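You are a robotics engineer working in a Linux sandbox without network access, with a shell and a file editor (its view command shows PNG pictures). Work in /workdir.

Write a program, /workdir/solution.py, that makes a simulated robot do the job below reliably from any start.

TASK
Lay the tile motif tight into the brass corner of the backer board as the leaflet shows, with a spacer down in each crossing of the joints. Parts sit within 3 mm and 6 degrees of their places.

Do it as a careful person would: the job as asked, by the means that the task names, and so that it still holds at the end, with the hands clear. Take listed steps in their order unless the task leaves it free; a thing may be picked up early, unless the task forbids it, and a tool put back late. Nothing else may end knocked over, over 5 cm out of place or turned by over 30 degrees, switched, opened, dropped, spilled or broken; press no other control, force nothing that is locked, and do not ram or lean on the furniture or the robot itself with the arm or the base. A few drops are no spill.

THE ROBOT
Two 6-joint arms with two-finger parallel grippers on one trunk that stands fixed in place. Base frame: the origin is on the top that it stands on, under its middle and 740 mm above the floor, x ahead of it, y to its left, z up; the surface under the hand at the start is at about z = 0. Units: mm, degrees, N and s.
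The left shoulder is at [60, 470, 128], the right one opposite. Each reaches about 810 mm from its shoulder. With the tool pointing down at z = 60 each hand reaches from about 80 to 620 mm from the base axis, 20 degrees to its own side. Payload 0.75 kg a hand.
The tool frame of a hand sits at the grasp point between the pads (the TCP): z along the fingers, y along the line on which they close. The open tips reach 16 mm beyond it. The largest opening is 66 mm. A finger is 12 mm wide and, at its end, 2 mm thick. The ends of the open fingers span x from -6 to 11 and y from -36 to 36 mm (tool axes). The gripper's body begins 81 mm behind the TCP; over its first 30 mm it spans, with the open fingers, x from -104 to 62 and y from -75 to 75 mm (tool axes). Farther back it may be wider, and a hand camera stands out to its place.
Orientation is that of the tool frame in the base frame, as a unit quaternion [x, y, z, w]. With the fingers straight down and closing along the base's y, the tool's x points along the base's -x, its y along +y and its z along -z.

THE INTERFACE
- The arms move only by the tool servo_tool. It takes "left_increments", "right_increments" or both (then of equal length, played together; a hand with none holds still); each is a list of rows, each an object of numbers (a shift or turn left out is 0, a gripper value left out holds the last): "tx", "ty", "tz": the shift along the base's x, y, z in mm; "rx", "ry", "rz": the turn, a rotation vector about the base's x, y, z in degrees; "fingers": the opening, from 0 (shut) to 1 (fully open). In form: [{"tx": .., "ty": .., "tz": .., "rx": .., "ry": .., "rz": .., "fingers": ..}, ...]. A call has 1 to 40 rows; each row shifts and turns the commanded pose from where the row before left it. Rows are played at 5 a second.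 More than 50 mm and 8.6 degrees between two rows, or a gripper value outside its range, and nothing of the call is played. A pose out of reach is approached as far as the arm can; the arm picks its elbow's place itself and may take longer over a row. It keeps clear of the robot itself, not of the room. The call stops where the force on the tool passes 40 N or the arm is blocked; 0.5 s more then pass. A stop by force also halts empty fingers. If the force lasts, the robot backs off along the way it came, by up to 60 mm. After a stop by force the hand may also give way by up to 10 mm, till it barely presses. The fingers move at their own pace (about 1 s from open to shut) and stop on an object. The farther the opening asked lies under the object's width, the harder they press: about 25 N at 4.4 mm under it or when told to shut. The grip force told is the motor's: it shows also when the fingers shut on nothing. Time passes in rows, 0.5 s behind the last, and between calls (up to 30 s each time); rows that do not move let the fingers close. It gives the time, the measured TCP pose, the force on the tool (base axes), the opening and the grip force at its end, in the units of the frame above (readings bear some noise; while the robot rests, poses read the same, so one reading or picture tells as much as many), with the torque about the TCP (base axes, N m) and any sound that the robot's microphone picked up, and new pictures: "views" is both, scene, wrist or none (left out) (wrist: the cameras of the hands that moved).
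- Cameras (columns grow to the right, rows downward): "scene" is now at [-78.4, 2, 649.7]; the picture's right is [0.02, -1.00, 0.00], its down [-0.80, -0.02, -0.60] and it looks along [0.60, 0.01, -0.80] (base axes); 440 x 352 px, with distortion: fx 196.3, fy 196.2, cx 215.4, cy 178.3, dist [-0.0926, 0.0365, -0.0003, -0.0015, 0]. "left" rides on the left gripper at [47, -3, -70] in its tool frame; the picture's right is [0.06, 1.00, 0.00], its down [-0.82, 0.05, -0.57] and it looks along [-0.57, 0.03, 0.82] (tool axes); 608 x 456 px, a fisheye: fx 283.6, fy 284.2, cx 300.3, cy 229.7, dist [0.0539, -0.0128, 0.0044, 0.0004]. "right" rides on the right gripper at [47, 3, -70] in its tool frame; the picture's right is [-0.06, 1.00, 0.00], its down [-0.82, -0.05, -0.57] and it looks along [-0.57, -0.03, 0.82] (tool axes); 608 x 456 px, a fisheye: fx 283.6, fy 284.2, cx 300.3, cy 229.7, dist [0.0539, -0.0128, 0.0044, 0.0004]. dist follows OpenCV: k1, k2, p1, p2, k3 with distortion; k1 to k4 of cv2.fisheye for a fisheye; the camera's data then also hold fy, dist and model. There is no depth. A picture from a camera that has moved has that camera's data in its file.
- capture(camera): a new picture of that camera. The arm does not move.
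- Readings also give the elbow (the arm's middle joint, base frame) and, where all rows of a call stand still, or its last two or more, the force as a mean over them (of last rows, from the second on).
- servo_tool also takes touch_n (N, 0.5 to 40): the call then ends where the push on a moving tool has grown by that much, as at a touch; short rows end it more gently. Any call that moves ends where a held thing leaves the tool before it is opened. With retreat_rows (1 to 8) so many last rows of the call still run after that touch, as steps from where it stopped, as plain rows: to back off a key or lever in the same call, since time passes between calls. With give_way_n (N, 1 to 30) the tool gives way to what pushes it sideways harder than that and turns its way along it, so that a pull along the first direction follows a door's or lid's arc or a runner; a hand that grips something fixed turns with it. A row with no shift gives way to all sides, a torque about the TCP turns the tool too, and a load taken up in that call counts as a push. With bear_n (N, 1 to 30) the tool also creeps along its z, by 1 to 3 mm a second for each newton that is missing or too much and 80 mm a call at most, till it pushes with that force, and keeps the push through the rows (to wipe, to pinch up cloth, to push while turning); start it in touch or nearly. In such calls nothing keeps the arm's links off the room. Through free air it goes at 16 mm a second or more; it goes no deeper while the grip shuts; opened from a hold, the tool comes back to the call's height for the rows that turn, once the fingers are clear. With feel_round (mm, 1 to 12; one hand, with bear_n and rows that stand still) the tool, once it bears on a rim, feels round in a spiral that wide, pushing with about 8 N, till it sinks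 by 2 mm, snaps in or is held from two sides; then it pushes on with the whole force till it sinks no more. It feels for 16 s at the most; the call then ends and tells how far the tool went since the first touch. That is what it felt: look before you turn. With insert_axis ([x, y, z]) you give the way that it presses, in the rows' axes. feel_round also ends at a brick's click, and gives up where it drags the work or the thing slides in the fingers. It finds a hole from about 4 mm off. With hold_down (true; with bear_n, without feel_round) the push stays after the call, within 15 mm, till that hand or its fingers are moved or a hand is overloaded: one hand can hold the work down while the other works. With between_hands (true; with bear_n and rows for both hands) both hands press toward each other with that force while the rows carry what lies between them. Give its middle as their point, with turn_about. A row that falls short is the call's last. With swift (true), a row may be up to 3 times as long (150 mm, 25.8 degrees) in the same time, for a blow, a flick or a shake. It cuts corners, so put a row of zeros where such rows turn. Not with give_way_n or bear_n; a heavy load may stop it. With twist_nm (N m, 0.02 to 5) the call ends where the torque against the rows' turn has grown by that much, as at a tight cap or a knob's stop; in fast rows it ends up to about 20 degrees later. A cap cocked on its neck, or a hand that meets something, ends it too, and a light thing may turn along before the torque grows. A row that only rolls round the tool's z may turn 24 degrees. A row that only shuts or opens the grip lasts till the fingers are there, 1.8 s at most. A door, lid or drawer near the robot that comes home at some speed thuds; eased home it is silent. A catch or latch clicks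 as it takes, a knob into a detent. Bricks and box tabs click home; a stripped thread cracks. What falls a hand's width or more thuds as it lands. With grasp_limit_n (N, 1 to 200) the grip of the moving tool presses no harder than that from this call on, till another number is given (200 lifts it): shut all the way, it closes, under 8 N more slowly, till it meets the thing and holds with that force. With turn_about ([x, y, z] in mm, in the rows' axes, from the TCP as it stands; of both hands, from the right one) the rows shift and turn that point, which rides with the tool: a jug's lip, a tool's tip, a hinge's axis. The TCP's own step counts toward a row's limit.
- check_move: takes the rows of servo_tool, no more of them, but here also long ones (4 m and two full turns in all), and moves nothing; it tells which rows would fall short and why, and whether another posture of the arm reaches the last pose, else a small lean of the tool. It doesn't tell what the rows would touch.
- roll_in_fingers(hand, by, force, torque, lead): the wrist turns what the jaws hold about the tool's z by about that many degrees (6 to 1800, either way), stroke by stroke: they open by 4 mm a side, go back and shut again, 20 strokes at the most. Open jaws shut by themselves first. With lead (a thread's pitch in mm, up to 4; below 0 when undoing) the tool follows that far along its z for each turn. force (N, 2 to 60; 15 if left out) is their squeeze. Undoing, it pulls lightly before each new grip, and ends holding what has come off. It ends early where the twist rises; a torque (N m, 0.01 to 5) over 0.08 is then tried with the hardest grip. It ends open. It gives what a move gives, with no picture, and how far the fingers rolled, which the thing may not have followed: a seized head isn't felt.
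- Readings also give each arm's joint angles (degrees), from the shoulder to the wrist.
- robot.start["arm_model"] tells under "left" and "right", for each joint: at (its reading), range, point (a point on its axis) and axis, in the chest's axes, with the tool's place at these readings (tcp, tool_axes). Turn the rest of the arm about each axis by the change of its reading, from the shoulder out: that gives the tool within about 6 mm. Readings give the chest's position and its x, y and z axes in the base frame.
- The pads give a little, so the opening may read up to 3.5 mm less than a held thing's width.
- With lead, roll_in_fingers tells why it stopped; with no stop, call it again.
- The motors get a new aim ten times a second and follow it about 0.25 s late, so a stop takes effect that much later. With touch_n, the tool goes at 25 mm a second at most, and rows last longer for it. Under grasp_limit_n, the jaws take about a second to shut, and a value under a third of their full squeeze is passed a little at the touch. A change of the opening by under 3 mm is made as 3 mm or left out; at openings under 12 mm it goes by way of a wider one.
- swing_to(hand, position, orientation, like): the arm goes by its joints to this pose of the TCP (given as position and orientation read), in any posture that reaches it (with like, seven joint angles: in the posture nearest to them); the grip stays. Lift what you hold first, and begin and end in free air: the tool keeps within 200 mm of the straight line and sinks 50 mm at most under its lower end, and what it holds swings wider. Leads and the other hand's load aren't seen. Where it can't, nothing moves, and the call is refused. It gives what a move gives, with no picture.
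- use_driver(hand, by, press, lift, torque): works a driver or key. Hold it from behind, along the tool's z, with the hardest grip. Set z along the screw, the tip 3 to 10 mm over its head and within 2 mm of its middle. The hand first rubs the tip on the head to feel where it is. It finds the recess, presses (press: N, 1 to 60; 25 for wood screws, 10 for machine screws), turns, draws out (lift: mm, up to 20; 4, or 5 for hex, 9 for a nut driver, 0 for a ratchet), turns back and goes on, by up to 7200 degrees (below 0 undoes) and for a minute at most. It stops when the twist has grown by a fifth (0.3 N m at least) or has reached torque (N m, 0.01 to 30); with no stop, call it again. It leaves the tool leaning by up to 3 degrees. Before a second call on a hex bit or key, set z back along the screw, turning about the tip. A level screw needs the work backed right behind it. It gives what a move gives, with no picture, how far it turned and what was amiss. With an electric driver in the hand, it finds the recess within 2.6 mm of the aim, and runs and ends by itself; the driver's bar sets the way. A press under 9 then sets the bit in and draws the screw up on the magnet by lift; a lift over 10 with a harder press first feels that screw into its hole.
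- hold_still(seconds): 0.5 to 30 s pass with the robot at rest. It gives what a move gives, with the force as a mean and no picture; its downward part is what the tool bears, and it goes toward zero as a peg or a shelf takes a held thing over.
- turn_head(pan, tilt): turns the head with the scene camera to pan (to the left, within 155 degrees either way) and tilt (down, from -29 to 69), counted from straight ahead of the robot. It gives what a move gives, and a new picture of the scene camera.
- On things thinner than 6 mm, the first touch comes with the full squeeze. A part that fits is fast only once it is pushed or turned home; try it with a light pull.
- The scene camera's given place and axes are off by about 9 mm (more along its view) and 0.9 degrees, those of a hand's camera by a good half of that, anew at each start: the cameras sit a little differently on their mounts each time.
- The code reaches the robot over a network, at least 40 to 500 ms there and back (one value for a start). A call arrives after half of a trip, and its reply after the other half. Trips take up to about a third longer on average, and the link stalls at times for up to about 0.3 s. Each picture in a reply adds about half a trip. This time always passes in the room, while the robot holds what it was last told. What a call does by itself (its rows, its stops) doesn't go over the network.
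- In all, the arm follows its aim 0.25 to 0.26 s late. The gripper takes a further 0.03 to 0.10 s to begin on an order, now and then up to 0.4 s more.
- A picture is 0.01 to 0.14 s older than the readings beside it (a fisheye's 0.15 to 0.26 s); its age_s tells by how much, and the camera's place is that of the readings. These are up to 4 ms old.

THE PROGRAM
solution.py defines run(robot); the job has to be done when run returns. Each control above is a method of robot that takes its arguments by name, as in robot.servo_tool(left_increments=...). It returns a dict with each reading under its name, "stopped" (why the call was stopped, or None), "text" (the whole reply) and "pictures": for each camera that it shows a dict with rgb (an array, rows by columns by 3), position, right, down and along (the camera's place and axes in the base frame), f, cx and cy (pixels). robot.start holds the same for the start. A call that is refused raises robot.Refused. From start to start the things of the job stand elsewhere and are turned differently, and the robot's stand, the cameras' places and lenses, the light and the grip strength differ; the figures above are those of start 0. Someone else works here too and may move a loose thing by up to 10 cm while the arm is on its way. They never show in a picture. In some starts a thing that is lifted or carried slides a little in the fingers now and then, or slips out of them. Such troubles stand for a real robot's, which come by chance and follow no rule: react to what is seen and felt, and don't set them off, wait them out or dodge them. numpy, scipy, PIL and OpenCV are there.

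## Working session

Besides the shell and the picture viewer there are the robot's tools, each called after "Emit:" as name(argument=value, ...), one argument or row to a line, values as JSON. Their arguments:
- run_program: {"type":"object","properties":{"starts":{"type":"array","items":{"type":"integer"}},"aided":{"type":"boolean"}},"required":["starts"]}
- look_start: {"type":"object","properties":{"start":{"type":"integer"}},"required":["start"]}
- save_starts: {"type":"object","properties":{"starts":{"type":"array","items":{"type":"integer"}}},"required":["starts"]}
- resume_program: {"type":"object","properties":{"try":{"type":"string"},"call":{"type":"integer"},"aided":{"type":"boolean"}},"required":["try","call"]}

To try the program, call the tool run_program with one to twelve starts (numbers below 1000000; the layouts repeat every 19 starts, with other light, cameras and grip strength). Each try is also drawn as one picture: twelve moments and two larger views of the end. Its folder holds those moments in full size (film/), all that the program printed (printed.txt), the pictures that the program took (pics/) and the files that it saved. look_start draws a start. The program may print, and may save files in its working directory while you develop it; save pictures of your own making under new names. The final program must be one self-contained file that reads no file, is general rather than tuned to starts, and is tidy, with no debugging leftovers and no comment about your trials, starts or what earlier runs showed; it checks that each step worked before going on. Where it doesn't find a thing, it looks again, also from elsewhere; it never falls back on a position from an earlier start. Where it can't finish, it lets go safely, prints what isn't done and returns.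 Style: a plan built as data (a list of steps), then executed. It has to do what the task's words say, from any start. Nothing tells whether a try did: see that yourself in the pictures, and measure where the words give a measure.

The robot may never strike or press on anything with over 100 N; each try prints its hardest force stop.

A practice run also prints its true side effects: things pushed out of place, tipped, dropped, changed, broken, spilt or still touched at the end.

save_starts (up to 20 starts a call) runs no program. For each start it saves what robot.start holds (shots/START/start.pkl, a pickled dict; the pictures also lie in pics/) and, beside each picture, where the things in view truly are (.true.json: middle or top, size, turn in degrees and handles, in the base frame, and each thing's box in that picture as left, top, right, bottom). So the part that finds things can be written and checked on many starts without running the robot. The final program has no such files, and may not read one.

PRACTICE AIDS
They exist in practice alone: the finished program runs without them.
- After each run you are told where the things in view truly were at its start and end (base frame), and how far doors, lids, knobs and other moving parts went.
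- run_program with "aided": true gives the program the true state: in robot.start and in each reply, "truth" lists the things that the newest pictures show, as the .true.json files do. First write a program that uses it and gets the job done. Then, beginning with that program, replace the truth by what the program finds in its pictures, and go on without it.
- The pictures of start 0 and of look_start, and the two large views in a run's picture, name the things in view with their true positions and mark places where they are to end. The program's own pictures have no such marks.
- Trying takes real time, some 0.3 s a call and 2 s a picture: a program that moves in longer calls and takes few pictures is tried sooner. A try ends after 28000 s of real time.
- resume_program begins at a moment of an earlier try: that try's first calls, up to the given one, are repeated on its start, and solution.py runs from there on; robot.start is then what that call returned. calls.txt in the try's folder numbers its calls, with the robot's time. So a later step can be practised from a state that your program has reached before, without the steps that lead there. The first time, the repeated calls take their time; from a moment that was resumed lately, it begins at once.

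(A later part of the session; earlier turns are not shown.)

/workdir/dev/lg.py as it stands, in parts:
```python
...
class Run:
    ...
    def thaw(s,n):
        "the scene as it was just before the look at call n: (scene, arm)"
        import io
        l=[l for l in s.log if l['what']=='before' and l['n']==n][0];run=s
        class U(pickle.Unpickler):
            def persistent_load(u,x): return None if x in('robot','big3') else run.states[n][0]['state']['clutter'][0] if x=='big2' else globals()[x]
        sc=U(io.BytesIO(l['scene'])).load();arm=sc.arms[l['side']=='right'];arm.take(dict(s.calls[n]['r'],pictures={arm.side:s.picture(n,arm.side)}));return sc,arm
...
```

Emit:
run_program(
  starts=[0,1,2,3,4,5,6,7,8,9,10,12],
  aided=true,
)

```text
start 0: the program ran to its end; ended at 887 s after 378 calls; force stops 0; side effects: none; picture: runs/009_start0/film.png
truly, at the start (base frame, mm): backer board middle [302.0, -24.0, 18.0], turned -179.0 degrees; corner tile middle [386.0, 141.0, 16.0], turned 89.0 degrees; plain tile middle [458.0, 307.0, 17.0], turned -79.0 degrees; corner tile middle [377.0, 323.0, 17.0], turned -71.0 degrees; plain tile middle [463.0, 181.0, 17.0], turned 0.0 degrees; plain tile middle [221.0, 225.0, 17.0], turned 34.0 degrees; plain tile middle [264.0, -191.0, 29.0], turned -89.0 degrees; corner tile middle [224.0, 369.0, 17.0], turned 86.0 degrees; plain tile middle [266.0, -351.0, 29.0], turned -89.0 degrees; corner tile middle [265.0, -271.0, 29.0], turned 1.0 degrees; tile spacer middle [367.0, -219.0, 29.0], turned -89.0 degrees; tile spacer middle [408.0, -398.0, 13.0], turned -128.0 degrees; tile spacer middle [489.0, -240.0, 13.0], turned -134.0 degrees; tile spacer middle [448.0, -318.0, 29.0], turned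 -89.0 degrees; spacer parts board middle [335.0, -270.0, 12.0], turned -89.0 degrees; tile parts board middle [332.0, 258.0, 6.0], turned -90.0 degrees
truly, at the end (base frame, mm): backer board middle [302.0, -24.0, 18.0], turned -179.0 degrees; corner tile middle [249.0, -79.0, 31.0], turned 91.0 degrees; plain tile middle [301.0, 30.0, 31.0], turned -179.0 degrees; corner tile middle [354.0, 55.0, 31.0], turned -89.0 degrees; plain tile middle [248.0, -26.0, 31.0], turned -89.0 degrees; plain tile middle [302.0, -22.0, 31.0], turned -89.0 degrees; plain tile middle [354.0, -5.0, 31.0], turned -91.0 degrees; corner tile middle [247.0, 29.0, 31.0], turned 1.0 degrees; plain tile middle [301.0, -78.0, 31.0], turned -179.0 degrees; corner tile middle [356.0, -75.0, 31.0], turned -179.0 degrees; tile spacer middle [367.0, -219.0, 29.0], turned -89.0 degrees; tile spacer middle [382.0, 184.0, 24.0], turned 13.0 degrees; tile spacer middle [489.0, -240.0, 13.0], turned -134.0 degrees; tile spacer middle [448.0, -318.0, 29.0], turned -89.0 degrees; spacer parts board middle [335.0, -270.0, 12.0], turned -89.0 degrees; tile parts board middle [332.0, 258.0, 6.0], turned -90.0 degrees
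truly, parts that move: cabinet jack release button slides from 0 (shut) to 3 (open) mm: -0 at the start, -0 to -0 on the way, -0 at the end; cabinet jack lifting plate slides from 0 (shut) to 200 (open) mm: -0 at the start, -0 to -0 on the way, -0 at the end
set spacer 1: a spacer does not go into its crossing
set spacer 1: a spacer does not go into its crossing
set spacer 1: a spacer is not down in its crossing
set spacer 1: no hand can take a spacer to its crossing
set spacer 1: the left arm stopped short: stopped in row 6 (left hand): the arm was blocked (hand on something outside); the commanded pose is now the measured one
Not done: set spacer 1; set spacer 2; set spacer 3; set spacer 4; close up the joints; check the motif

start 1: the program ran to its end; ended at 876 s after 425 calls; force stops 0; side effects: none; picture: runs/009_start1/film.png
truly, at the start (base frame, mm): backer board middle [354.0, -21.0, 18.0], turned -89.0 degrees; corner tile middle [248.0, 354.0, 17.0], turned -2.0 degrees; plain tile middle [395.0, 371.0, 14.0], turned -109.0 degrees; corner tile middle [265.0, 279.0, 17.0], turned 65.0 degrees; plain tile middle [344.0, 157.0, 17.0], turned 137.0 degrees; plain tile middle [437.0, 146.0, 17.0], turned 60.0 degrees; plain tile middle [265.0, -196.0, 29.0], turned -96.0 degrees; corner tile middle [204.0, 198.0, 16.0], turned -107.0 degrees; plain tile middle [248.0, -355.0, 29.0], turned -96.0 degrees; corner tile middle [257.0, -276.0, 29.0], turned -6.0 degrees; tile spacer middle [364.0, -237.0, 29.0], turned -96.0 degrees; tile spacer middle [353.0, -336.0, 29.0], turned -96.0 degrees; tile spacer middle [443.0, -246.0, 29.0], turned -96.0 degrees; tile spacer middle [482.0, -305.0, 13.0], turned 19.0 degrees; spacer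 parts board middle [326.0, -283.0, 12.0], turned -96.0 degrees; tile parts board middle [348.0, 243.0, 6.0], turned -88.0 degrees
truly, at the end (base frame, mm): backer board middle [354.0, -21.0, 18.0], turned -89.0 degrees; corner tile middle [303.0, -76.0, 31.0], turned 91.0 degrees; plain tile middle [301.0, -23.0, 31.0], turned -88.0 degrees; corner tile middle [406.0, 33.0, 31.0], turned -89.0 degrees; plain tile middle [353.0, 32.0, 31.0], turned -179.0 degrees; plain tile middle [355.0, -21.0, 31.0], turned 1.0 degrees; plain tile middle [355.0, -75.0, 31.0], turned 179.0 degrees; corner tile middle [300.0, 31.0, 31.0], turned 1.0 degrees; plain tile middle [408.0, -20.0, 31.0], turned -179.0 degrees; corner tile middle [409.0, -73.0, 31.0], turned -179.0 degrees; tile spacer middle [381.0, -47.0, 41.0], turned -89.0 degrees; tile spacer middle [380.0, 6.0, 41.0], turned -178.0 degrees; tile spacer middle [329.0, -48.0, 41.0], turned 1.0 degrees; tile spacer middle [327.0, 5.0, 41.0], turned 92.0 degrees; spacer parts board middle [326.0, -283.0, 12.0], turned -96.0 degrees; tile parts board middle [348.0, 243.0, 6.0], turned -88.0 degrees
truly, parts that move: cabinet jack release button slides from 0 (shut) to 3 (open) mm: -0 at the start, -0 to -0 on the way, -0 at the end; cabinet jack lifting plate slides from 0 (shut) to 200 (open) mm: -0 at the start, -0 to -0 on the way, -0 at the end
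lay the teal tile in row 3, column 2: a teal part is not where it was
set spacer 1: a spacer does not go into its crossing
set spacer 2: a spacer does not go into its crossing
The motif is laid and its spacers are set.

start 2: the program ran to its end; ended at 567 s after 262 calls; force stops 0; side effects: none; picture: runs/009_start2/film.png
truly, at the start (base frame, mm): backer board middle [340.0, -15.0, 18.0], turned -90.0 degrees; corner tile middle [440.0, 200.0, 17.0], turned -90.0 degrees; plain tile middle [457.0, 275.0, 17.0], turned 123.0 degrees; corner tile middle [262.0, 371.0, 14.0], turned -43.0 degrees; plain tile middle [319.0, 168.0, 17.0], turned -132.0 degrees; plain tile middle [248.0, 268.0, 17.0], turned 150.0 degrees; plain tile middle [218.0, -266.0, 29.0], turned -72.0 degrees; corner tile middle [220.0, 143.0, 17.0], turned -51.0 degrees; plain tile middle [266.0, -418.0, 29.0], turned -72.0 degrees; corner tile middle [242.0, -342.0, 29.0], turned 18.0 degrees; tile spacer middle [324.0, -263.0, 29.0], turned -72.0 degrees; tile spacer middle [355.0, -359.0, 29.0], turned -72.0 degrees; tile spacer middle [401.0, -239.0, 29.0], turned -72.0 degrees; tile spacer middle [472.0, -424.0, 13.0], turned -50.0 degrees; spacer parts board middle [309.0, -321.0, 12.0], turned -72.0 degrees; tile parts board middle [350.0, 245.0, 6.0], turned -90.0 degrees
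truly, at the end (base frame, mm): backer board middle [340.0, -15.0, 18.0], turned -90.0 degrees; corner tile middle [393.0, 38.0, 31.0], turned -90.0 degrees; plain tile middle [285.0, -17.0, 31.0], turned 0.0 degrees; corner tile middle [286.0, -69.0, 31.0], turned 90.0 degrees; plain tile middle [339.0, 38.0, 31.0], turned -180.0 degrees; plain tile middle [340.0, -16.0, 31.0], turned -90.0 degrees; plain tile middle [339.0, -69.0, 31.0], turned 90.0 degrees; corner tile middle [283.0, 33.0, 31.0], turned 0.0 degrees; plain tile middle [393.0, -16.0, 31.0], turned 90.0 degrees; corner tile middle [393.0, -69.0, 31.0], turned 180.0 degrees; tile spacer middle [324.0, -263.0, 29.0], turned -72.0 degrees; tile spacer middle [355.0, -359.0, 29.0], turned -72.0 degrees; tile spacer middle [401.0, -239.0, 29.0], turned -72.0 degrees; tile spacer middle [241.0, -259.0, 37.0], turned 111.0 degrees; spacer parts board middle [309.0, -321.0, 12.0], turned -72.0 degrees; tile parts board middle [350.0, 245.0, 6.0], turned -90.0 degrees
truly, parts that move: cabinet jack release button slides from 0 (shut) to 3 (open) mm: -0 at the start, -0 to -0 on the way, -0 at the end
set spacer 1: the right arm stopped short: stopped in row 11 (right hand): the arm was blocked; the commanded pose is now the measured one
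free the hands: the right arm stopped short: stopped in row 3 (right hand): the arm was blocked; the commanded pose is now the measured one
free the hands: the right arm stopped short: out of reach
free the hands: the right arm stopped short: out of reach
free the hands: the right arm stopped short: out of reach
free the hands: a spacer part is not where it was
Not done: set spacer 1; set spacer 2; set spacer 3; set spacer 4; close up the joints; check the motif

start 3: the program ran to its end; ended at 920 s after 371 calls; force stops 1, the hardest at 40 N; side effects: none; picture: runs/009_start3/film.png
truly, at the start (base frame, mm): backer board middle [306.0, 43.0, 18.0], turned -95.0 degrees; corner tile middle [384.0, 272.0, 17.0], turned 21.0 degrees; plain tile middle [389.0, 420.0, 14.0], turned 177.0 degrees; corner tile middle [295.0, 385.0, 17.0], turned 101.0 degrees; plain tile middle [228.0, 233.0, 17.0], turned -102.0 degrees; plain tile middle [153.0, 268.0, 15.0], turned -170.0 degrees; plain tile middle [217.0, -146.0, 29.0], turned -88.0 degrees; corner tile middle [375.0, 347.0, 17.0], turned 2.0 degrees; plain tile middle [222.0, -305.0, 29.0], turned -88.0 degrees; corner tile middle [219.0, -226.0, 29.0], turned 2.0 degrees; tile spacer middle [320.0, -172.0, 29.0], turned -88.0 degrees; tile spacer middle [323.0, -272.0, 29.0], turned -88.0 degrees; tile spacer middle [400.0, -170.0, 29.0], turned -88.0 degrees; tile spacer middle [403.0, -270.0, 29.0], turned -88.0 degrees; spacer parts board middle [289.0, -223.0, 12.0], turned -88.0 degrees; tile parts board middle [300.0, 295.0, 6.0], turned -90.0 degrees
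truly, at the end (base frame, mm): backer board middle [306.0, 43.0, 18.0], turned -95.0 degrees; corner tile middle [254.0, -6.0, 31.0], turned 86.0 degrees; plain tile middle [359.0, 38.0, 31.0], turned 85.0 degrees; corner tile middle [257.0, 100.0, 31.0], turned -5.0 degrees; plain tile middle [309.0, 96.0, 31.0], turned -5.0 degrees; plain tile middle [307.0, 42.0, 31.0], turned 174.0 degrees; plain tile middle [304.0, -10.0, 31.0], turned -4.0 degrees; corner tile middle [363.0, 91.0, 31.0], turned -95.0 degrees; plain tile middle [251.0, 47.0, 31.0], turned 85.0 degrees; corner tile middle [354.0, -16.0, 31.0], turned 176.0 degrees; tile spacer middle [298.0, 217.0, 24.0], turned -19.0 degrees; tile spacer middle [323.0, -272.0, 29.0], turned -88.0 degrees; tile spacer middle [400.0, -199.0, 36.0], turned 102.0 degrees; tile spacer middle [403.0, -270.0, 29.0], turned -88.0 degrees; tile parts board middle [300.0, 295.0, 6.0], turned -90.0 degrees; spacer parts board middle [289.0, -223.0, 12.0], turned -88.0 degrees
lay the blue tile in row 2, column 3: the right arm stopped short: stopped in row 6 (right hand): the held thing left the tool; the commanded pose is now the measured one
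set spacer 1: a spacer does not go into its crossing
set spacer 1: no hand can take a spacer to its crossing
set spacer 1: the left arm stopped short: stopped in row 9 (left hand): the force on the tool passed its limit at 40 N (the readings are from after the stop); the commanded pose is now the measured one
lay the blue tile in row 2, column 3: a blue part is not where it was
lay the blue tile in row 2, column 3: a blue part is not where it was
lay the blue tile in row 2, column 3: a blue part is not where it was
lay the blue tile in row 2, column 3: no hand can take a blue tile
Not done: set spacer 1; set spacer 2; set spacer 3; set spacer 4; close up the joints; check the motif

start 4: the program ran to its end; ended at 1074 s after 401 calls; force stops 0; side effects: none; picture: runs/009_start4/film.png
truly, at the start (base frame, mm): backer board middle [318.0, -81.0, 18.0], turned -89.0 degrees; corner tile middle [434.0, 198.0, 17.0], turned -17.0 degrees; plain tile middle [470.0, 315.0, 15.0], turned 85.0 degrees; corner tile middle [359.0, 275.0, 17.0], turned -81.0 degrees; plain tile middle [313.0, 181.0, 17.0], turned 75.0 degrees; plain tile middle [270.0, 319.0, 17.0], turned 136.0 degrees; plain tile middle [280.0, -245.0, 29.0], turned -90.0 degrees; corner tile middle [204.0, 142.0, 17.0], turned -42.0 degrees; plain tile middle [280.0, -405.0, 29.0], turned -90.0 degrees; corner tile middle [280.0, -325.0, 29.0], turned 0.0 degrees; tile spacer middle [382.0, -275.0, 29.0], turned -90.0 degrees; tile spacer middle [381.0, -453.0, 12.0], turned 56.0 degrees; tile spacer middle [571.0, -422.0, 10.0], turned 91.0 degrees; tile spacer middle [503.0, -332.0, 13.0], turned 125.0 degrees; spacer parts board middle [350.0, -325.0, 12.0], turned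 -90.0 degrees; tile parts board middle [344.0, 202.0, 6.0], turned -94.0 degrees
truly, at the end (base frame, mm): backer board middle [318.0, -81.0, 18.0], turned -89.0 degrees; corner tile middle [370.0, -26.0, 31.0], turned -89.0 degrees; plain tile middle [262.0, -82.0, 31.0], turned 0.0 degrees; corner tile middle [262.0, -29.0, 31.0], turned 1.0 degrees; plain tile middle [316.0, -28.0, 31.0], turned 91.0 degrees; plain tile middle [312.0, -82.0, 31.0], turned -90.0 degrees; plain tile middle [316.0, -137.0, 31.0], turned -176.0 degrees; corner tile middle [373.0, -135.0, 31.0], turned -179.0 degrees; plain tile middle [369.0, -81.0, 31.0], turned -2.0 degrees; corner tile middle [265.0, -137.0, 31.0], turned 92.0 degrees; tile spacer middle [332.0, 128.0, 25.0], turned -145.0 degrees; tile spacer middle [381.0, -453.0, 12.0], turned 56.0 degrees; tile spacer middle [571.0, -422.0, 10.0], turned 91.0 degrees; tile spacer middle [343.0, -53.0, 43.0], turned 90.0 degrees; spacer parts board middle [350.0, -325.0, 12.0], turned -90.0 degrees; cabinet jack release button middle [200.0, 664.0, 85.0], slid to -0.0 (shut 0.0, open 3.0)
truly, parts that move: cabinet jack lifting plate slides from 0 (shut) to 200 (open) mm: -0 at the start, -0 to -0 on the way, -0 at the end; cabinet jack pump lever turns from 0 (shut) to 10 (open) degrees: -0 at the start, -0 to -0 on the way, -0 at the end; cabinet jack release button slides from 0 (shut) to 3 (open) mm: -0 at the start, -0 to -0 on the way, -0 at the end
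lay the corner tile in row 3, column 1: a corner part is not where it was
set spacer 2: a spacer is not down in its crossing
set spacer 2: no hand can take a spacer to its crossing
set spacer 2: a spacer does not go into its crossing
set spacer 2: a spacer is not down in its crossing
set spacer 2: a spacer does not go into its crossing
Not done: set spacer 2; set spacer 3; set spacer 4; close up the joints; check the motif

start 5: the program ran to its end; ended at 803 s after 345 calls; force stops 0; side effects: none; picture: runs/009_start5/film.png
truly, at the start (base frame, mm): backer board middle [322.0, -6.0, 18.0], turned -87.0 degrees; corner tile middle [392.0, 217.0, 17.0], turned -88.0 degrees; plain tile middle [238.0, 176.0, 17.0], turned 20.0 degrees; corner tile middle [309.0, 343.0, 17.0], turned 66.0 degrees; plain tile middle [321.0, 196.0, 17.0], turned -176.0 degrees; plain tile middle [201.0, 274.0, 15.0], turned -36.0 degrees; plain tile middle [209.0, -223.0, 29.0], turned -79.0 degrees; corner tile middle [396.0, 370.0, 14.0], turned 106.0 degrees; plain tile middle [238.0, -380.0, 29.0], turned -79.0 degrees; corner tile middle [223.0, -302.0, 29.0], turned 11.0 degrees; tile spacer middle [315.0, -234.0, 29.0], turned -79.0 degrees; tile spacer middle [333.0, -332.0, 29.0], turned -79.0 degrees; tile spacer middle [464.0, -227.0, 12.0], turned -15.0 degrees; tile spacer middle [412.0, -317.0, 29.0], turned -79.0 degrees; spacer parts board middle [292.0, -289.0, 12.0], turned -79.0 degrees; tile parts board middle [350.0, 245.0, 6.0], turned -90.0 degrees
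truly, at the end (base frame, mm): backer board middle [322.0, -6.0, 18.0], turned -87.0 degrees; corner tile middle [373.0, 49.0, 31.0], turned -87.0 degrees; plain tile middle [375.0, -5.0, 31.0], turned 3.0 degrees; corner tile middle [270.0, -63.0, 31.0], turned 93.0 degrees; plain tile middle [319.0, 47.0, 31.0], turned 3.0 degrees; plain tile middle [322.0, -7.0, 31.0], turned 93.0 degrees; plain tile middle [321.0, -61.0, 31.0], turned 92.0 degrees; corner tile middle [266.0, 44.0, 31.0], turned 2.0 degrees; plain tile middle [268.0, -10.0, 31.0], turned 2.0 degrees; corner tile middle [378.0, -58.0, 31.0], turned -177.0 degrees; tile spacer middle [315.0, -234.0, 29.0], turned -79.0 degrees; tile spacer middle [381.0, -192.0, 37.0], turned 155.0 degrees; tile spacer middle [464.0, -227.0, 12.0], turned -15.0 degrees; tile spacer middle [346.0, 22.0, 41.0], turned -177.0 degrees; spacer parts board middle [292.0, -289.0, 12.0], turned -79.0 degrees; tile parts board middle [350.0, 245.0, 6.0], turned -90.0 degrees
set spacer 2: the right arm stopped short: out of reach
lay the blue tile in row 2, column 3: no hand can push a tile
lay the blue tile in row 2, column 3: no hand can push a tile
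lay the blue tile in row 2, column 3: no hand can push a tile
lay the blue tile in row 2, column 3: no hand can push a tile
lay the blue tile in row 2, column 3: no hand can push a tile
Not done: set spacer 2; set spacer 3; set spacer 4; close up the joints; check the motif

start 6: the program ran to its end; ended at 760 s after 310 calls; force stops 0; side effects: none; picture: runs/009_start6/film.png
truly, at the start (base frame, mm): backer board middle [278.0, 23.0, 18.0], turned -179.0 degrees; corner tile middle [390.0, 215.0, 17.0], turned 170.0 degrees; plain tile middle [378.0, 366.0, 17.0], turned 25.0 degrees; corner tile middle [305.0, 340.0, 17.0], turned -90.0 degrees; plain tile middle [314.0, 261.0, 17.0], turned 149.0 degrees; plain tile middle [249.0, 175.0, 15.0], turned -89.0 degrees; plain tile middle [211.0, -146.0, 29.0], turned -88.0 degrees; corner tile middle [157.0, 265.0, 16.0], turned -131.0 degrees; plain tile middle [215.0, -306.0, 29.0], turned -88.0 degrees; corner tile middle [213.0, -226.0, 29.0], turned 2.0 degrees; tile spacer middle [314.0, -173.0, 29.0], turned -88.0 degrees; tile spacer middle [369.0, -392.0, 10.0], turned -171.0 degrees; tile spacer middle [394.0, -171.0, 29.0], turned -88.0 degrees; tile spacer middle [440.0, -231.0, 13.0], turned 130.0 degrees; spacer parts board middle [283.0, -224.0, 12.0], turned -88.0 degrees; tile parts board middle [300.0, 295.0, 6.0], turned -90.0 degrees
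truly, at the end (base frame, mm): backer board middle [278.0, 23.0, 18.0], turned -179.0 degrees; corner tile middle [225.0, -32.0, 31.0], turned 91.0 degrees; plain tile middle [274.0, 82.0, 31.0], turned 95.0 degrees; corner tile middle [222.0, 76.0, 31.0], turned 2.0 degrees; plain tile middle [331.0, 32.0, 31.0], turned -179.0 degrees; plain tile middle [275.0, 32.0, 31.0], turned 95.0 degrees; plain tile middle [224.0, 22.0, 31.0], turned 91.0 degrees; corner tile middle [330.0, 82.0, 31.0], turned -89.0 degrees; plain tile middle [279.0, -30.0, 31.0], turned -179.0 degrees; corner tile middle [332.0, -28.0, 31.0], turned -179.0 degrees; tile spacer middle [314.0, -173.0, 29.0], turned -88.0 degrees; tile spacer middle [369.0, -392.0, 10.0], turned -171.0 degrees; tile spacer middle [394.0, -171.0, 29.0], turned -88.0 degrees; tile spacer middle [230.0, -149.0, 36.0], turned -172.0 degrees; tile parts board middle [300.0, 295.0, 6.0], turned -90.0 degrees; spacer parts board middle [283.0, -224.0, 12.0], turned -88.0 degrees
set spacer 1: a spacer does not go into its crossing
lay the yellow tile in row 2, column 2: no hand can push a tile
lay the yellow tile in row 2, column 2: no hand can push a tile
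lay the yellow tile in row 2, column 2: no hand can push a tile
lay the yellow tile in row 2, column 2: no hand can push a tile
lay the yellow tile in row 2, column 2: no hand can push a tile
Not done: set spacer 1; set spacer 2; set spacer 3; set spacer 4; close up the joints; check the motif

start 7: the program ran to its end; ended at 985 s after 379 calls; force stops 0; side effects: none; picture: runs/009_start7/film.png
truly, at the start (base frame, mm): backer board middle [369.0, -18.0, 18.0], turned -89.0 degrees; corner tile middle [421.0, 372.0, 14.0], turned -158.0 degrees; plain tile middle [425.0, 277.0, 17.0], turned -73.0 degrees; corner tile middle [325.0, 309.0, 17.0], turned -10.0 degrees; plain tile middle [355.0, 200.0, 17.0], turned -90.0 degrees; plain tile middle [219.0, 351.0, 17.0], turned -49.0 degrees; plain tile middle [255.0, -227.0, 29.0], turned -85.0 degrees; corner tile middle [250.0, 224.0, 17.0], turned -92.0 degrees; plain tile middle [268.0, -387.0, 29.0], turned -85.0 degrees; corner tile middle [262.0, -307.0, 29.0], turned 5.0 degrees; tile spacer middle [359.0, -249.0, 29.0], turned -85.0 degrees; tile spacer middle [367.0, -348.0, 29.0], turned -85.0 degrees; tile spacer middle [479.0, -220.0, 13.0], turned 67.0 degrees; tile spacer middle [447.0, -341.0, 29.0], turned -85.0 degrees; tile parts board middle [350.0, 245.0, 6.0], turned -90.0 degrees; spacer parts board middle [331.0, -301.0, 12.0], turned -85.0 degrees
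truly, at the end (base frame, mm): backer board middle [369.0, -18.0, 18.0], turned -89.0 degrees; corner tile middle [314.0, 34.0, 31.0], turned 1.0 degrees; plain tile middle [315.0, -20.0, 31.0], turned -179.0 degrees; corner tile middle [421.0, 36.0, 31.0], turned -89.0 degrees; plain tile middle [368.0, 35.0, 31.0], turned -89.0 degrees; plain tile middle [368.0, -18.0, 31.0], turned 91.0 degrees; plain tile middle [370.0, -73.0, 31.0], turned 91.0 degrees; corner tile middle [424.0, -71.0, 31.0], turned -179.0 degrees; plain tile middle [422.0, -18.0, 31.0], turned 91.0 degrees; corner tile middle [346.0, -143.0, 20.0], turned 91.0 degrees; tile spacer middle [359.0, -249.0, 29.0], turned -85.0 degrees; tile spacer middle [367.0, -348.0, 29.0], turned -85.0 degrees; tile spacer middle [479.0, -220.0, 13.0], turned 67.0 degrees; tile spacer middle [447.0, -341.0, 29.0], turned -85.0 degrees; spacer parts board middle [331.0, -301.0, 12.0], turned -85.0 degrees; tile parts board middle [350.0, 245.0, 6.0], turned -90.0 degrees
lay the corner tile in row 1, column 3: the right arm stopped short: stopped in row 12 (right hand): the held thing left the tool; the commanded pose is now the measured one
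lay the corner tile in row 3, column 1: a corner part is not where it was
lay the corner tile in row 3, column 3: no corner part is to be seen
lay the corner tile in row 3, column 3: no corner part is to be seen
lay the corner tile in row 3, column 3: no corner part is to be seen
lay the corner tile in row 3, column 3: no corner part is to be seen
lay the corner tile in row 3, column 3: no corner part is to be seen
Not done: lay the corner tile in row 3, column 3; set spacer 1; set spacer 2; set spacer 3; set spacer 4; close up the joints; check the motif

start 8: the program ran to its end; ended at 874 s after 309 calls; force stops 0; side effects: none; picture: runs/009_start8/film.png
truly, at the start (base frame, mm): backer board middle [347.0, 47.0, 18.0], turned 91.0 degrees; corner tile middle [449.0, 278.0, 17.0], turned -66.0 degrees; plain tile middle [357.0, 339.0, 17.0], turned -140.0 degrees; corner tile middle [343.0, 419.0, 14.0], turned -4.0 degrees; plain tile middle [458.0, 392.0, 17.0], turned 10.0 degrees; plain tile middle [222.0, 396.0, 17.0], turned -126.0 degrees; plain tile middle [280.0, -145.0, 29.0], turned -90.0 degrees; corner tile middle [272.0, 290.0, 17.0], turned 106.0 degrees; plain tile middle [280.0, -305.0, 29.0], turned -90.0 degrees; corner tile middle [280.0, -225.0, 29.0], turned 0.0 degrees; tile spacer middle [382.0, -175.0, 29.0], turned -90.0 degrees; tile spacer middle [428.0, -94.0, 13.0], turned 62.0 degrees; tile spacer middle [503.0, -231.0, 13.0], turned 122.0 degrees; tile spacer middle [153.0, -276.0, 10.0], turned -142.0 degrees; tile parts board middle [333.0, 294.0, 6.0], turned -88.0 degrees; spacer parts board middle [350.0, -225.0, 12.0], turned -90.0 degrees
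truly, at the end (base frame, mm): backer board middle [346.0, 47.0, 18.0], turned 91.0 degrees; corner tile middle [400.0, 102.0, 31.0], turned -89.0 degrees; plain tile middle [401.0, 49.0, 31.0], turned -89.0 degrees; corner tile middle [294.0, -7.0, 31.0], turned 91.0 degrees; plain tile middle [349.0, 124.0, 31.0], turned 85.0 degrees; plain tile middle [348.0, 74.0, 31.0], turned -95.0 degrees; plain tile middle [349.0, 24.0, 31.0], turned 175.0 degrees; corner tile middle [293.0, 101.0, 31.0], turned 1.0 degrees; plain tile middle [293.0, 46.0, 31.0], turned -179.0 degrees; corner tile middle [401.0, -5.0, 31.0], turned -179.0 degrees; tile spacer middle [382.0, -175.0, 29.0], turned -90.0 degrees; tile spacer middle [428.0, -94.0, 13.0], turned 62.0 degrees; tile spacer middle [302.0, -143.0, 37.0], turned -120.0 degrees; tile spacer middle [153.0, -276.0, 10.0], turned -142.0 degrees; tile parts board middle [334.0, 294.0, 6.0], turned -88.0 degrees; spacer parts board middle [350.0, -225.0, 12.0], turned -90.0 degrees
truly, parts that move: cabinet jack release button slides from 0 (shut) to 3 (open) mm: -0 at the start, -0 to -0 on the way, -0 at the end
set spacer 1: a spacer does not go into its crossing
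lay the blue tile in row 2, column 1: no hand can take a blue tile
lay the blue tile in row 2, column 1: no hand can take a blue tile
lay the blue tile in row 2, column 1: no hand can take a blue tile
lay the blue tile in row 2, column 1: no hand can take a blue tile
lay the blue tile in row 2, column 1: no hand can take a blue tile
Not done: set spacer 1; set spacer 2; set spacer 3; set spacer 4; close up the joints; check the motif

start 9: the program ran to its end; ended at 573 s after 223 calls; force stops 0; side effects: none; picture: runs/009_start9/film.png
truly, at the start (base frame, mm): backer board middle [286.0, 28.0, 18.0], turned -94.0 degrees; corner tile middle [387.0, 232.0, 17.0], turned 82.0 degrees; plain tile middle [314.0, 418.0, 15.0], turned -36.0 degrees; corner tile middle [286.0, 327.0, 17.0], turned -178.0 degrees; plain tile middle [301.0, 224.0, 17.0], turned 91.0 degrees; plain tile middle [168.0, 317.0, 17.0], turned -101.0 degrees; plain tile middle [230.0, -145.0, 29.0], turned -90.0 degrees; corner tile middle [203.0, 197.0, 17.0], turned -35.0 degrees; plain tile middle [230.0, -305.0, 29.0], turned -90.0 degrees; corner tile middle [230.0, -225.0, 29.0], turned 0.0 degrees; tile spacer middle [164.0, -353.0, 13.0], turned 105.0 degrees; tile spacer middle [467.0, -212.0, 10.0], turned 89.0 degrees; tile spacer middle [307.0, -356.0, 13.0], turned 38.0 degrees; tile spacer middle [453.0, -336.0, 12.0], turned -75.0 degrees; spacer parts board middle [300.0, -225.0, 12.0], turned -90.0 degrees; orange t-shirt middle [574.0, 9.0, 50.0], its own corners (two of the hem, then the upper outer ends) [[673.0, -34.0, 6.0], [640.0, -16.0, 5.0], [670.0, 49.0, 35.0], [670.0, 34.0, 8.0]], the middle of its top edge [515.0, 30.0, 82.0],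 13% lying open
truly, at the end (base frame, mm): backer board middle [284.0, 32.0, 18.0], turned -93.0 degrees; corner tile middle [233.0, 87.0, 31.0], turned -2.0 degrees; plain tile middle [287.0, 85.0, 31.0], turned -3.0 degrees; corner tile middle [286.0, 327.0, 17.0], turned -178.0 degrees; plain tile middle [301.0, 224.0, 17.0], turned 91.0 degrees; plain tile middle [168.0, 317.0, 17.0], turned -101.0 degrees; plain tile middle [230.0, -145.0, 29.0], turned -90.0 degrees; corner tile middle [353.0, 27.0, 39.0], turned 119.0 degrees; plain tile middle [230.0, -305.0, 29.0], turned -90.0 degrees; corner tile middle [230.0, -225.0, 29.0], turned 0.0 degrees; tile spacer middle [164.0, -353.0, 13.0], turned 105.0 degrees; tile spacer middle [467.0, -212.0, 10.0], turned 89.0 degrees; tile spacer middle [307.0, -356.0, 13.0], turned 38.0 degrees; tile spacer middle [453.0, -336.0, 12.0], turned -75.0 degrees; tile parts board middle [300.0, 297.0, 6.0], turned -90.0 degrees; spacer parts board middle [300.0, -225.0, 12.0], turned -90.0 degrees
lay the corner tile in row 1, column 3: a corner part does not get to its place
free the hands: a corner part is not where it was
lay the corner tile in row 1, column 3: a corner part does not get to its place
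lay the corner tile in row 1, column 3: a corner part does not get to its place
free the hands: a corner part is not where it was
lay the corner tile in row 1, column 3: a corner part does not get to its place
free the hands: a corner part is not where it was
lay the corner tile in row 1, column 3: a corner part does not get to its place
Not done: lay the corner tile in row 1, column 3; lay the blue tile in row 2, column 1; lay the yellow tile in row 2, column 2; lay the blue tile in row 2, column 3; lay the corner tile in row 3, column 1; lay the teal tile in row 3, column 2; lay the corner tile in row 3, column 3; set spacer 1; set spacer 2; set spacer 3; set spacer 4; close up the joints; check the motif

start 10: the program ran to its end; ended at 986 s after 420 calls; force stops 0; side effects: none; picture: runs/009_start10/film.png
truly, at the start (base frame, mm): backer board middle [302.0, -13.0, 18.0], turned -86.0 degrees; corner tile middle [329.0, 369.0, 15.0], turned 112.0 degrees; plain tile middle [209.0, 209.0, 17.0], turned 82.0 degrees; corner tile middle [406.0, 366.0, 16.0], turned 95.0 degrees; plain tile middle [290.0, 287.0, 17.0], turned -94.0 degrees; plain tile middle [160.0, 313.0, 17.0], turned 29.0 degrees; plain tile middle [230.0, -195.0, 29.0], turned -90.0 degrees; corner tile middle [379.0, 158.0, 17.0], turned 170.0 degrees; plain tile middle [230.0, -355.0, 29.0], turned -90.0 degrees; corner tile middle [230.0, -275.0, 29.0], turned 0.0 degrees; tile spacer middle [476.0, -372.0, 10.0], turned -134.0 degrees; tile spacer middle [398.0, -414.0, 10.0], turned 97.0 degrees; tile spacer middle [412.0, -225.0, 29.0], turned -90.0 degrees; tile spacer middle [356.0, -424.0, 10.0], turned -14.0 degrees; tile parts board middle [299.0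, 246.0, 6.0], turned -89.0 degrees; spacer parts board middle [300.0, -275.0, 12.0], turned -90.0 degrees
truly, at the end (base frame, mm): backer board middle [302.0, -13.0, 18.0], turned -86.0 degrees; corner tile middle [351.0, 43.0, 31.0], turned -86.0 degrees; plain tile middle [355.0, -10.0, 31.0], turned 3.0 degrees; corner tile middle [245.0, 36.0, 31.0], turned 4.0 degrees; plain tile middle [298.0, 40.0, 31.0], turned -176.0 degrees; plain tile middle [301.0, -14.0, 31.0], turned -177.0 degrees; plain tile middle [304.0, -66.0, 31.0], turned -177.0 degrees; corner tile middle [252.0, -70.0, 31.0], turned 94.0 degrees; plain tile middle [248.0, -17.0, 31.0], turned 4.0 degrees; corner tile middle [358.0, -63.0, 31.0], turned -176.0 degrees; tile spacer middle [329.0, -38.0, 41.0], turned -86.0 degrees; tile spacer middle [276.0, -41.0, 41.0], turned -176.0 degrees; tile spacer middle [327.0, 14.0, 41.0], turned 4.0 degrees; tile spacer middle [273.0, 11.0, 41.0], turned 94.0 degrees; spacer parts board middle [300.0, -275.0, 12.0], turned -90.0 degrees; tile parts board middle [299.0, 246.0, 6.0], turned -89.0 degrees
truly, parts that move: cabinet jack release button slides from 0 (shut) to 3 (open) mm: -0 at the start, -0 to -0 on the way, -0 at the end
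set spacer 2: a spacer does not go into its crossing
set spacer 4: a spacer is not down in its crossing
The motif is laid and its spacers are set.

start 12: the program ran to its end; ended at 1182 s after 460 calls; force stops 0; side effects: none; picture: runs/009_start12/film.png
truly, at the start (base frame, mm): backer board middle [298.0, 19.0, 18.0], turned -89.0 degrees; corner tile middle [349.0, 339.0, 17.0], turned -4.0 degrees; plain tile middle [431.0, 358.0, 17.0], turned 152.0 degrees; corner tile middle [242.0, 195.0, 17.0], turned 73.0 degrees; plain tile middle [322.0, 258.0, 17.0], turned -87.0 degrees; plain tile middle [234.0, 295.0, 17.0], turned 154.0 degrees; plain tile middle [280.0, -145.0, 29.0], turned -90.0 degrees; corner tile middle [280.0, 422.0, 15.0], turned -167.0 degrees; plain tile middle [280.0, -305.0, 29.0], turned -90.0 degrees; corner tile middle [280.0, -225.0, 29.0], turned 0.0 degrees; tile spacer middle [382.0, -175.0, 29.0], turned -90.0 degrees; tile spacer middle [169.0, -158.0, 10.0], turned -42.0 degrees; tile spacer middle [531.0, -245.0, 13.0], turned -140.0 degrees; tile spacer middle [462.0, -275.0, 29.0], turned -90.0 degrees; spacer parts board middle [350.0, -225.0, 12.0], turned -90.0 degrees; orange t-shirt middle [624.0, 9.0, 50.0], its own corners (two of the hem, then the upper outer ends) [[723.0, -34.0, 6.0], [690.0, -16.0, 5.0], [720.0, 49.0, 35.0], [720.0, 34.0, 8.0]], the middle of its top edge [565.0, 30.0, 82.0], 13% lying open
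truly, at the end (base frame, mm): backer board middle [298.0, 19.0, 18.0], turned -89.0 degrees; corner tile middle [243.0, 72.0, 31.0], turned 1.0 degrees; plain tile middle [351.0, 20.0, 31.0], turned -89.0 degrees; corner tile middle [350.0, 73.0, 31.0], turned -89.0 degrees; plain tile middle [296.0, 72.0, 31.0], turned -180.0 degrees; plain tile middle [296.0, 19.0, 31.0], turned -180.0 degrees; plain tile middle [299.0, -35.0, 31.0], turned -89.0 degrees; corner tile middle [244.0, -36.0, 31.0], turned 91.0 degrees; plain tile middle [244.0, 18.0, 31.0], turned -179.0 degrees; corner tile middle [352.0, -34.0, 31.0], turned -179.0 degrees; tile spacer middle [254.0, -146.0, 37.0], turned -3.0 degrees; tile spacer middle [296.0, -201.0, 37.0], turned -74.0 degrees; tile spacer middle [322.0, 46.0, 41.0], turned -90.0 degrees; tile spacer middle [325.0, -8.0, 41.0], turned -180.0 degrees; tile parts board middle [314.0, 302.0, 6.0], turned -87.0 degrees; spacer parts board middle [350.0, -225.0, 12.0], turned -90.0 degrees
truly, parts that move: cabinet jack release button slides from 0 (shut) to 3 (open) mm: -0 at the start, -0 to -0 on the way, -0 at the end; cabinet jack lifting plate slides from 0 (shut) to 200 (open) mm: -0 at the start, -0 to -0 on the way, -0 at the end
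lay the corner tile in row 1, column 1: the left arm stopped short: stopped in row 5 (left hand): the held thing left the tool; the commanded pose is now the measured one
lay the blue tile in row 2, column 3: a blue part is not where it was
lay the corner tile in row 3, column 1: the left arm stopped short: stopped in row 13 (left hand): the held thing left the tool; the commanded pose is now the measured one
lay the teal tile in row 3, column 2: the right arm stopped short: stopped in row 6 (right hand): the held thing left the tool; the commanded pose is now the measured one
lay the teal tile in row 3, column 2: the right arm stopped short: stopped in row 11 (right hand): the held thing left the tool; the commanded pose is now the measured one
set spacer 1: a spacer does not go into its crossing
set spacer 3: a spacer does not go into its crossing
set spacer 3: no spacer gets into the fingers
set spacer 3: no spacer gets into the fingers
set spacer 3: a spacer part is not where it was
set spacer 3: no spacer gets into the fingers
Not done: set spacer 3; set spacer 4; close up the joints; check the motif
```

```bash
cd /workdir
python3 dev/lg.py tb 009 | cut -c1-170 | awk '{print}' | sed 's/the commanded pose.*//' | uniq -f2 | head -70
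```

```text
0 254 set_spacer (0, 0) a spacer does not go into its crossing
0 320 set_spacer (0, 0) a spacer is not down in its crossing
0 334 set_spacer (0, 0) no hand can take a spacer to its crossing
0 372 set_spacer (0, 0)>lower the left arm stopped short: stopped in row 6 (left hand): the arm was blocked (hand on something outside); 
1 180 lay_tile (2, 1)>place_tile (2, 1)>take_tile>find_again a teal part is not where it was
1 280 set_spacer (0, 0) a spacer does not go into its crossing
1 330 set_spacer (0, 1) a spacer does not go into its crossing
10 346 set_spacer (1, 1) a spacer is not down in its crossing
12 17 lay_tile (0, 0)>place_tile (0, 0)>take_tile>close_on the left arm stopped short: stopped in row 5 (left hand): the held thing left the tool; 
12 149 lay_tile (1, 2)>place_tile (1, 2)>take_tile>find_again a blue part is not where it was
12 191 lay_tile (2, 0)>place_tile (2, 0)>carry>travel>cruise the left arm stopped short: stopped in row 13 (left hand): the held thing left the tool; 
12 220 lay_tile (2, 1)>place_tile (2, 1)>take_tile>close_on the right arm stopped short: stopped in row 6 (right hand): the held thing left the tool; 
12 237 lay_tile (2, 1)>place_tile (2, 1)>carry>travel>cruise the right arm stopped short: stopped in row 11 (right hand): the held thing left the tool; 
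12 322 set_spacer (0, 0) a spacer does not go into its crossing
12 377 set_spacer (1, 0) a spacer does not go into its crossing
12 410 set_spacer (1, 0)>fetch_spacer (1, 0) no spacer gets into the fingers
12 441 set_spacer (1, 0)>fetch_spacer (1, 0)>take_spacer>find_again a spacer part is not where it was
12 459 set_spacer (1, 0)>fetch_spacer (1, 0) no spacer gets into the fingers
2 250 set_spacer (0, 0)>lower the right arm stopped short: stopped in row 11 (right hand): the arm was blocked; 
2 251 free_hands the right arm stopped short: stopped in row 3 (right hand): the arm was blocked; 
2 252 free_hands the right arm stopped short: out of reach
2 261 free_hands>set_down>find_again a spacer part is not where it was
3 140 lay_tile (1, 2)>place_tile (1, 2)>take_tile>close_on the right arm stopped short: stopped in row 6 (right hand): the held thing left the tool; 
3 268 set_spacer (0, 0) a spacer does not go into its crossing
3 290 set_spacer (0, 0) no hand can take a spacer to its crossing
3 315 set_spacer (0, 0)>lower the left arm stopped short: stopped in row 9 (left hand): the force on the tool passed its limit at 40 N (the readings are from after the st
3 332 lay_tile (1, 2)>place_tile (1, 2)>take_tile>find_again a blue part is not where it was
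3 370 lay_tile (1, 2)>place_tile (1, 2) no hand can take a blue tile
4 191 lay_tile (2, 0)>place_tile (2, 0)>take_tile>find_again a corner part is not where it was
4 292 set_spacer (0, 1) a spacer is not down in its crossing
4 306 set_spacer (0, 1) no hand can take a spacer to its crossing
4 338 set_spacer (0, 1) a spacer does not go into its crossing
4 366 set_spacer (0, 1) a spacer is not down in its crossing
4 394 set_spacer (0, 1) a spacer does not go into its crossing
5 269 set_spacer (0, 1)>lower the right arm stopped short: out of reach
5 304 lay_tile (1, 2)>push_tile (1, 2) 0 no hand can push a tile
6 254 set_spacer (0, 0) a spacer does not go into its crossing
6 269 lay_tile (1, 1)>push_tile (1, 1) 0 no hand can push a tile
7 67 lay_tile (0, 2)>place_tile (0, 2)>carry>travel>cruise the right arm stopped short: stopped in row 12 (right hand): the held thing left the tool; 
7 206 lay_tile (2, 0)>place_tile (2, 0)>take_tile>find_again a corner part is not where it was
7 281 lay_tile (2, 2)>place_tile (2, 2)>choose_tile (2, 2)>at_hand no corner part is to be seen
8 253 set_spacer (0, 0) a spacer does not go into its crossing
8 268 lay_tile (1, 0)>place_tile (1, 0) no hand can take a blue tile
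9 78 lay_tile (0, 2)>place_tile (0, 2)>lower a corner part does not get to its place
9 84 free_hands>set_down>find_again a corner part is not where it was
9 112 lay_tile (0, 2)>place_tile (0, 2)>lower a corner part does not get to its place
9 152 free_hands>set_down>find_again a corner part is not where it was
9 180 lay_tile (0, 2)>place_tile (0, 2)>lower a corner part does not get to its place
9 186 free_hands>set_down>find_again a corner part is not where it was
9 216 lay_tile (0, 2)>place_tile (0, 2)>lower a corner part does not get to its place
```

```bash
cd /workdir; python3 dev/lg.py tr 009:0 222 256 | cut -c1-150
```

```text
222 l push_tile r6 o66.1 g0 F(0 -2 3) tip(58.5 -56.4 37.9) B104/170 co/b(60.8 -55.8 36.0) y0.1 t0.0 144/166
223 l push_tile r2 o43.9 g0 F(0 -1 3) tip(58.8 -56.3 37.3) B92/154 co/b(55.1 -55.6 36.0) y0.0 t0.0 129/139
224 l push_tile r2 o48.1 g0 F(-1 -2 3) 
225 l push_tile r2 o41.9 g0 F(0 -1 3) tip(59.2 -56.5 36.5) B93/152 co/b(54.6 -55.6 36.0) y0.0 t0.0 130/137
226 l push_tile r2 o46.1 g0 F(1 -2 3) 
227 l push_tile r2 o41.0 g0 F(-1 4 1) tip(59.3 -56.8 35.7) B91/151 co/b(54.0 -55.6 36.0) y0.1 t0.0 130/137
228 l push_tile r2 o47.0 g0 F(-1 3 1) 
229 l push_tile r5 o47.0 g0 F(0 1 -4) 
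230 l cruise r9 o66.1 g0 F(1 -2 3) tip(54.0 -52.8 51.9) B132/208 co/b(54.0 -55.6 36.0) y0.0 t0.0 150/152
231 l push_tile r5 o66.1 g0 F(-0 -2 3) tip(54.7 -53.5 38.2) B91/170 co/b(53.9 -55.7 36.0) y-0.0 t0.0 158/165
232 l push_tile r2 o54.0 g0 F(0 -1 4) tip(55.4 -53.1 37.7) B89/160 co/b(54.0 -54.2 36.0) y-0.1 t0.0 153/155
233 l push_tile r2 o59.9 g0 F(1 -2 2) 
234 l push_tile r5 o59.9 g0 F(0 0 -4) tip(55.5 -54.2 56.2) B89/160 co/b(54.0 -54.2 36.0) y-0.1 t0.0 153/155
235 l cruise r16 o59.9 g0 F(1 -1 -3) 
236 r cruise r10 o36.2 g0 F(-5 0 1) tip(-101.9 391.4 44.9) B0/0 sp/l(-97.3 372.8 8.7) y-26.0 t43.6 25/33 m0.75
237 r take_spac r5 o21.1 g0 F(0 0 3) tip(-99.5 380.3 26.5) B0/0 sp/l(-97.0 372.9 8.9) y-29.5 t43.5 25/33 m0.75
238 r close_on r5 o21.1 g0 F(-1 -1 2) 
239 r close_on r2 o10.6 g25 F(0 -1 4) 
240 r close_on r6 o10.6 g25 F(1 1 -4) tip(-98.7 379.1 40.7) B0/0 sp/r(-97.5 374.2 34.3) y-28.1 t43.1 44/76 m0.88
241 r cruise r14 o10.6 g25 F(-4 -10 -1) tip(-23.6 27.6 68.1) B19/125 sp/r(-27.4 31.9 57.2) y1.2 t0.6 44/73 m0.81
242 r lower r5 o10.6 g25 F(-4 -10 0) tip(-21.2 20.1 56.0) B2/58 sp/r(-24.9 24.3 45.0) y-0.4 t0.3 44/72 m0.81
243 r lower r3 o10.6 g25 F(-2 -3 0) tip(-21.5 21.8 57.3) B3/58 sp/r(-25.2 26.1 46.3) y0.1 t0.8 44/72 m0.80
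244 r lower r3 o10.6 g24 F(-1 -4 -1) tip(-22.1 21.5 57.4) B2/57 sp/r(-25.8 25.7 46.3) y0.0 t0.5 40/72 m0.78
245 r set_space r5 o10.6 g25 F(0 6 7) tip(-22.5 22.0 49.6) B0/55 sp/r(-26.3 26.2 38.5) y-0.2 t0.4 40/72 m0.75
246 r set_space r3 o10.6 g25 F(-2 -4 4) tip(-22.7 22.1 49.6) B1/54 sp/r(-26.6 26.2 38.6) y-0.1 t0.5 40/72 m0.74
247 r set_space r3 o10.6 g25 F(0 4 8) tip(-22.9 21.9 49.6) B1/54 sp/r(-26.8 26.1 38.6) y-0.0 t0.5 41/72 m0.74
248 r set_space r3 o10.6 g25 F(1 8 10) tip(-23.0 21.8 49.5) B1/54 sp/r(-26.9 25.9 38.5) y0.1 t0.5 39/72 m0.73
249 r set_space r3 o10.6 g25 F(-2 -1 7) tip(-23.0 21.7 49.6) B0/54 sp/r(-26.9 25.9 38.5) y0.3 t0.5 37/72 m0.74
250 r set_space r3 o10.6 g25 F(-2 -1 8) tip(-23.0 21.7 49.5) B0/54 sp/r(-26.9 25.9 38.5) y0.2 t0.5 38/72 m0.75
251 r set_space r3 o10.6 g25 F(0 3 10) tip(-23.0 21.5 49.5) B1/55 sp/r(-26.8 25.6 38.5) y-0.0 t0.7 38/71 m0.74
252 r set_space r3 o10.6 g25 F(-1 4 10) tip(-23.0 21.4 49.5) B0/55 sp/r(-26.9 25.5 38.5) y0.1 t0.8 38/71 m0.74
253 r set_space r3 o10.6 g25 F(-1 3 10) tip(-23.0 21.2 49.5) B1/56 sp/r(-26.9 25.4 38.5) y0.2 t0.8 36/72 m0.74
254 r set_space r3 o10.4 g25 F(-1 4 9) tip(-23.0 21.0 49.6) B1/54 sp/r(-26.9 25.2 38.5) y0.2 t1.0 36/72 m0.73
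   !! a spacer does not go into its crossing
255 r free_hand r6 o10.6 g24 F(-0 0 -3) 
256 r cruise r18 o10.6 g24 F(5 5 -0) tip(24.3 164.6 75.2) B111/118 sp/r(23.2 167.0 63.0) y-11.6 t39.6 45/71 m0.88
```

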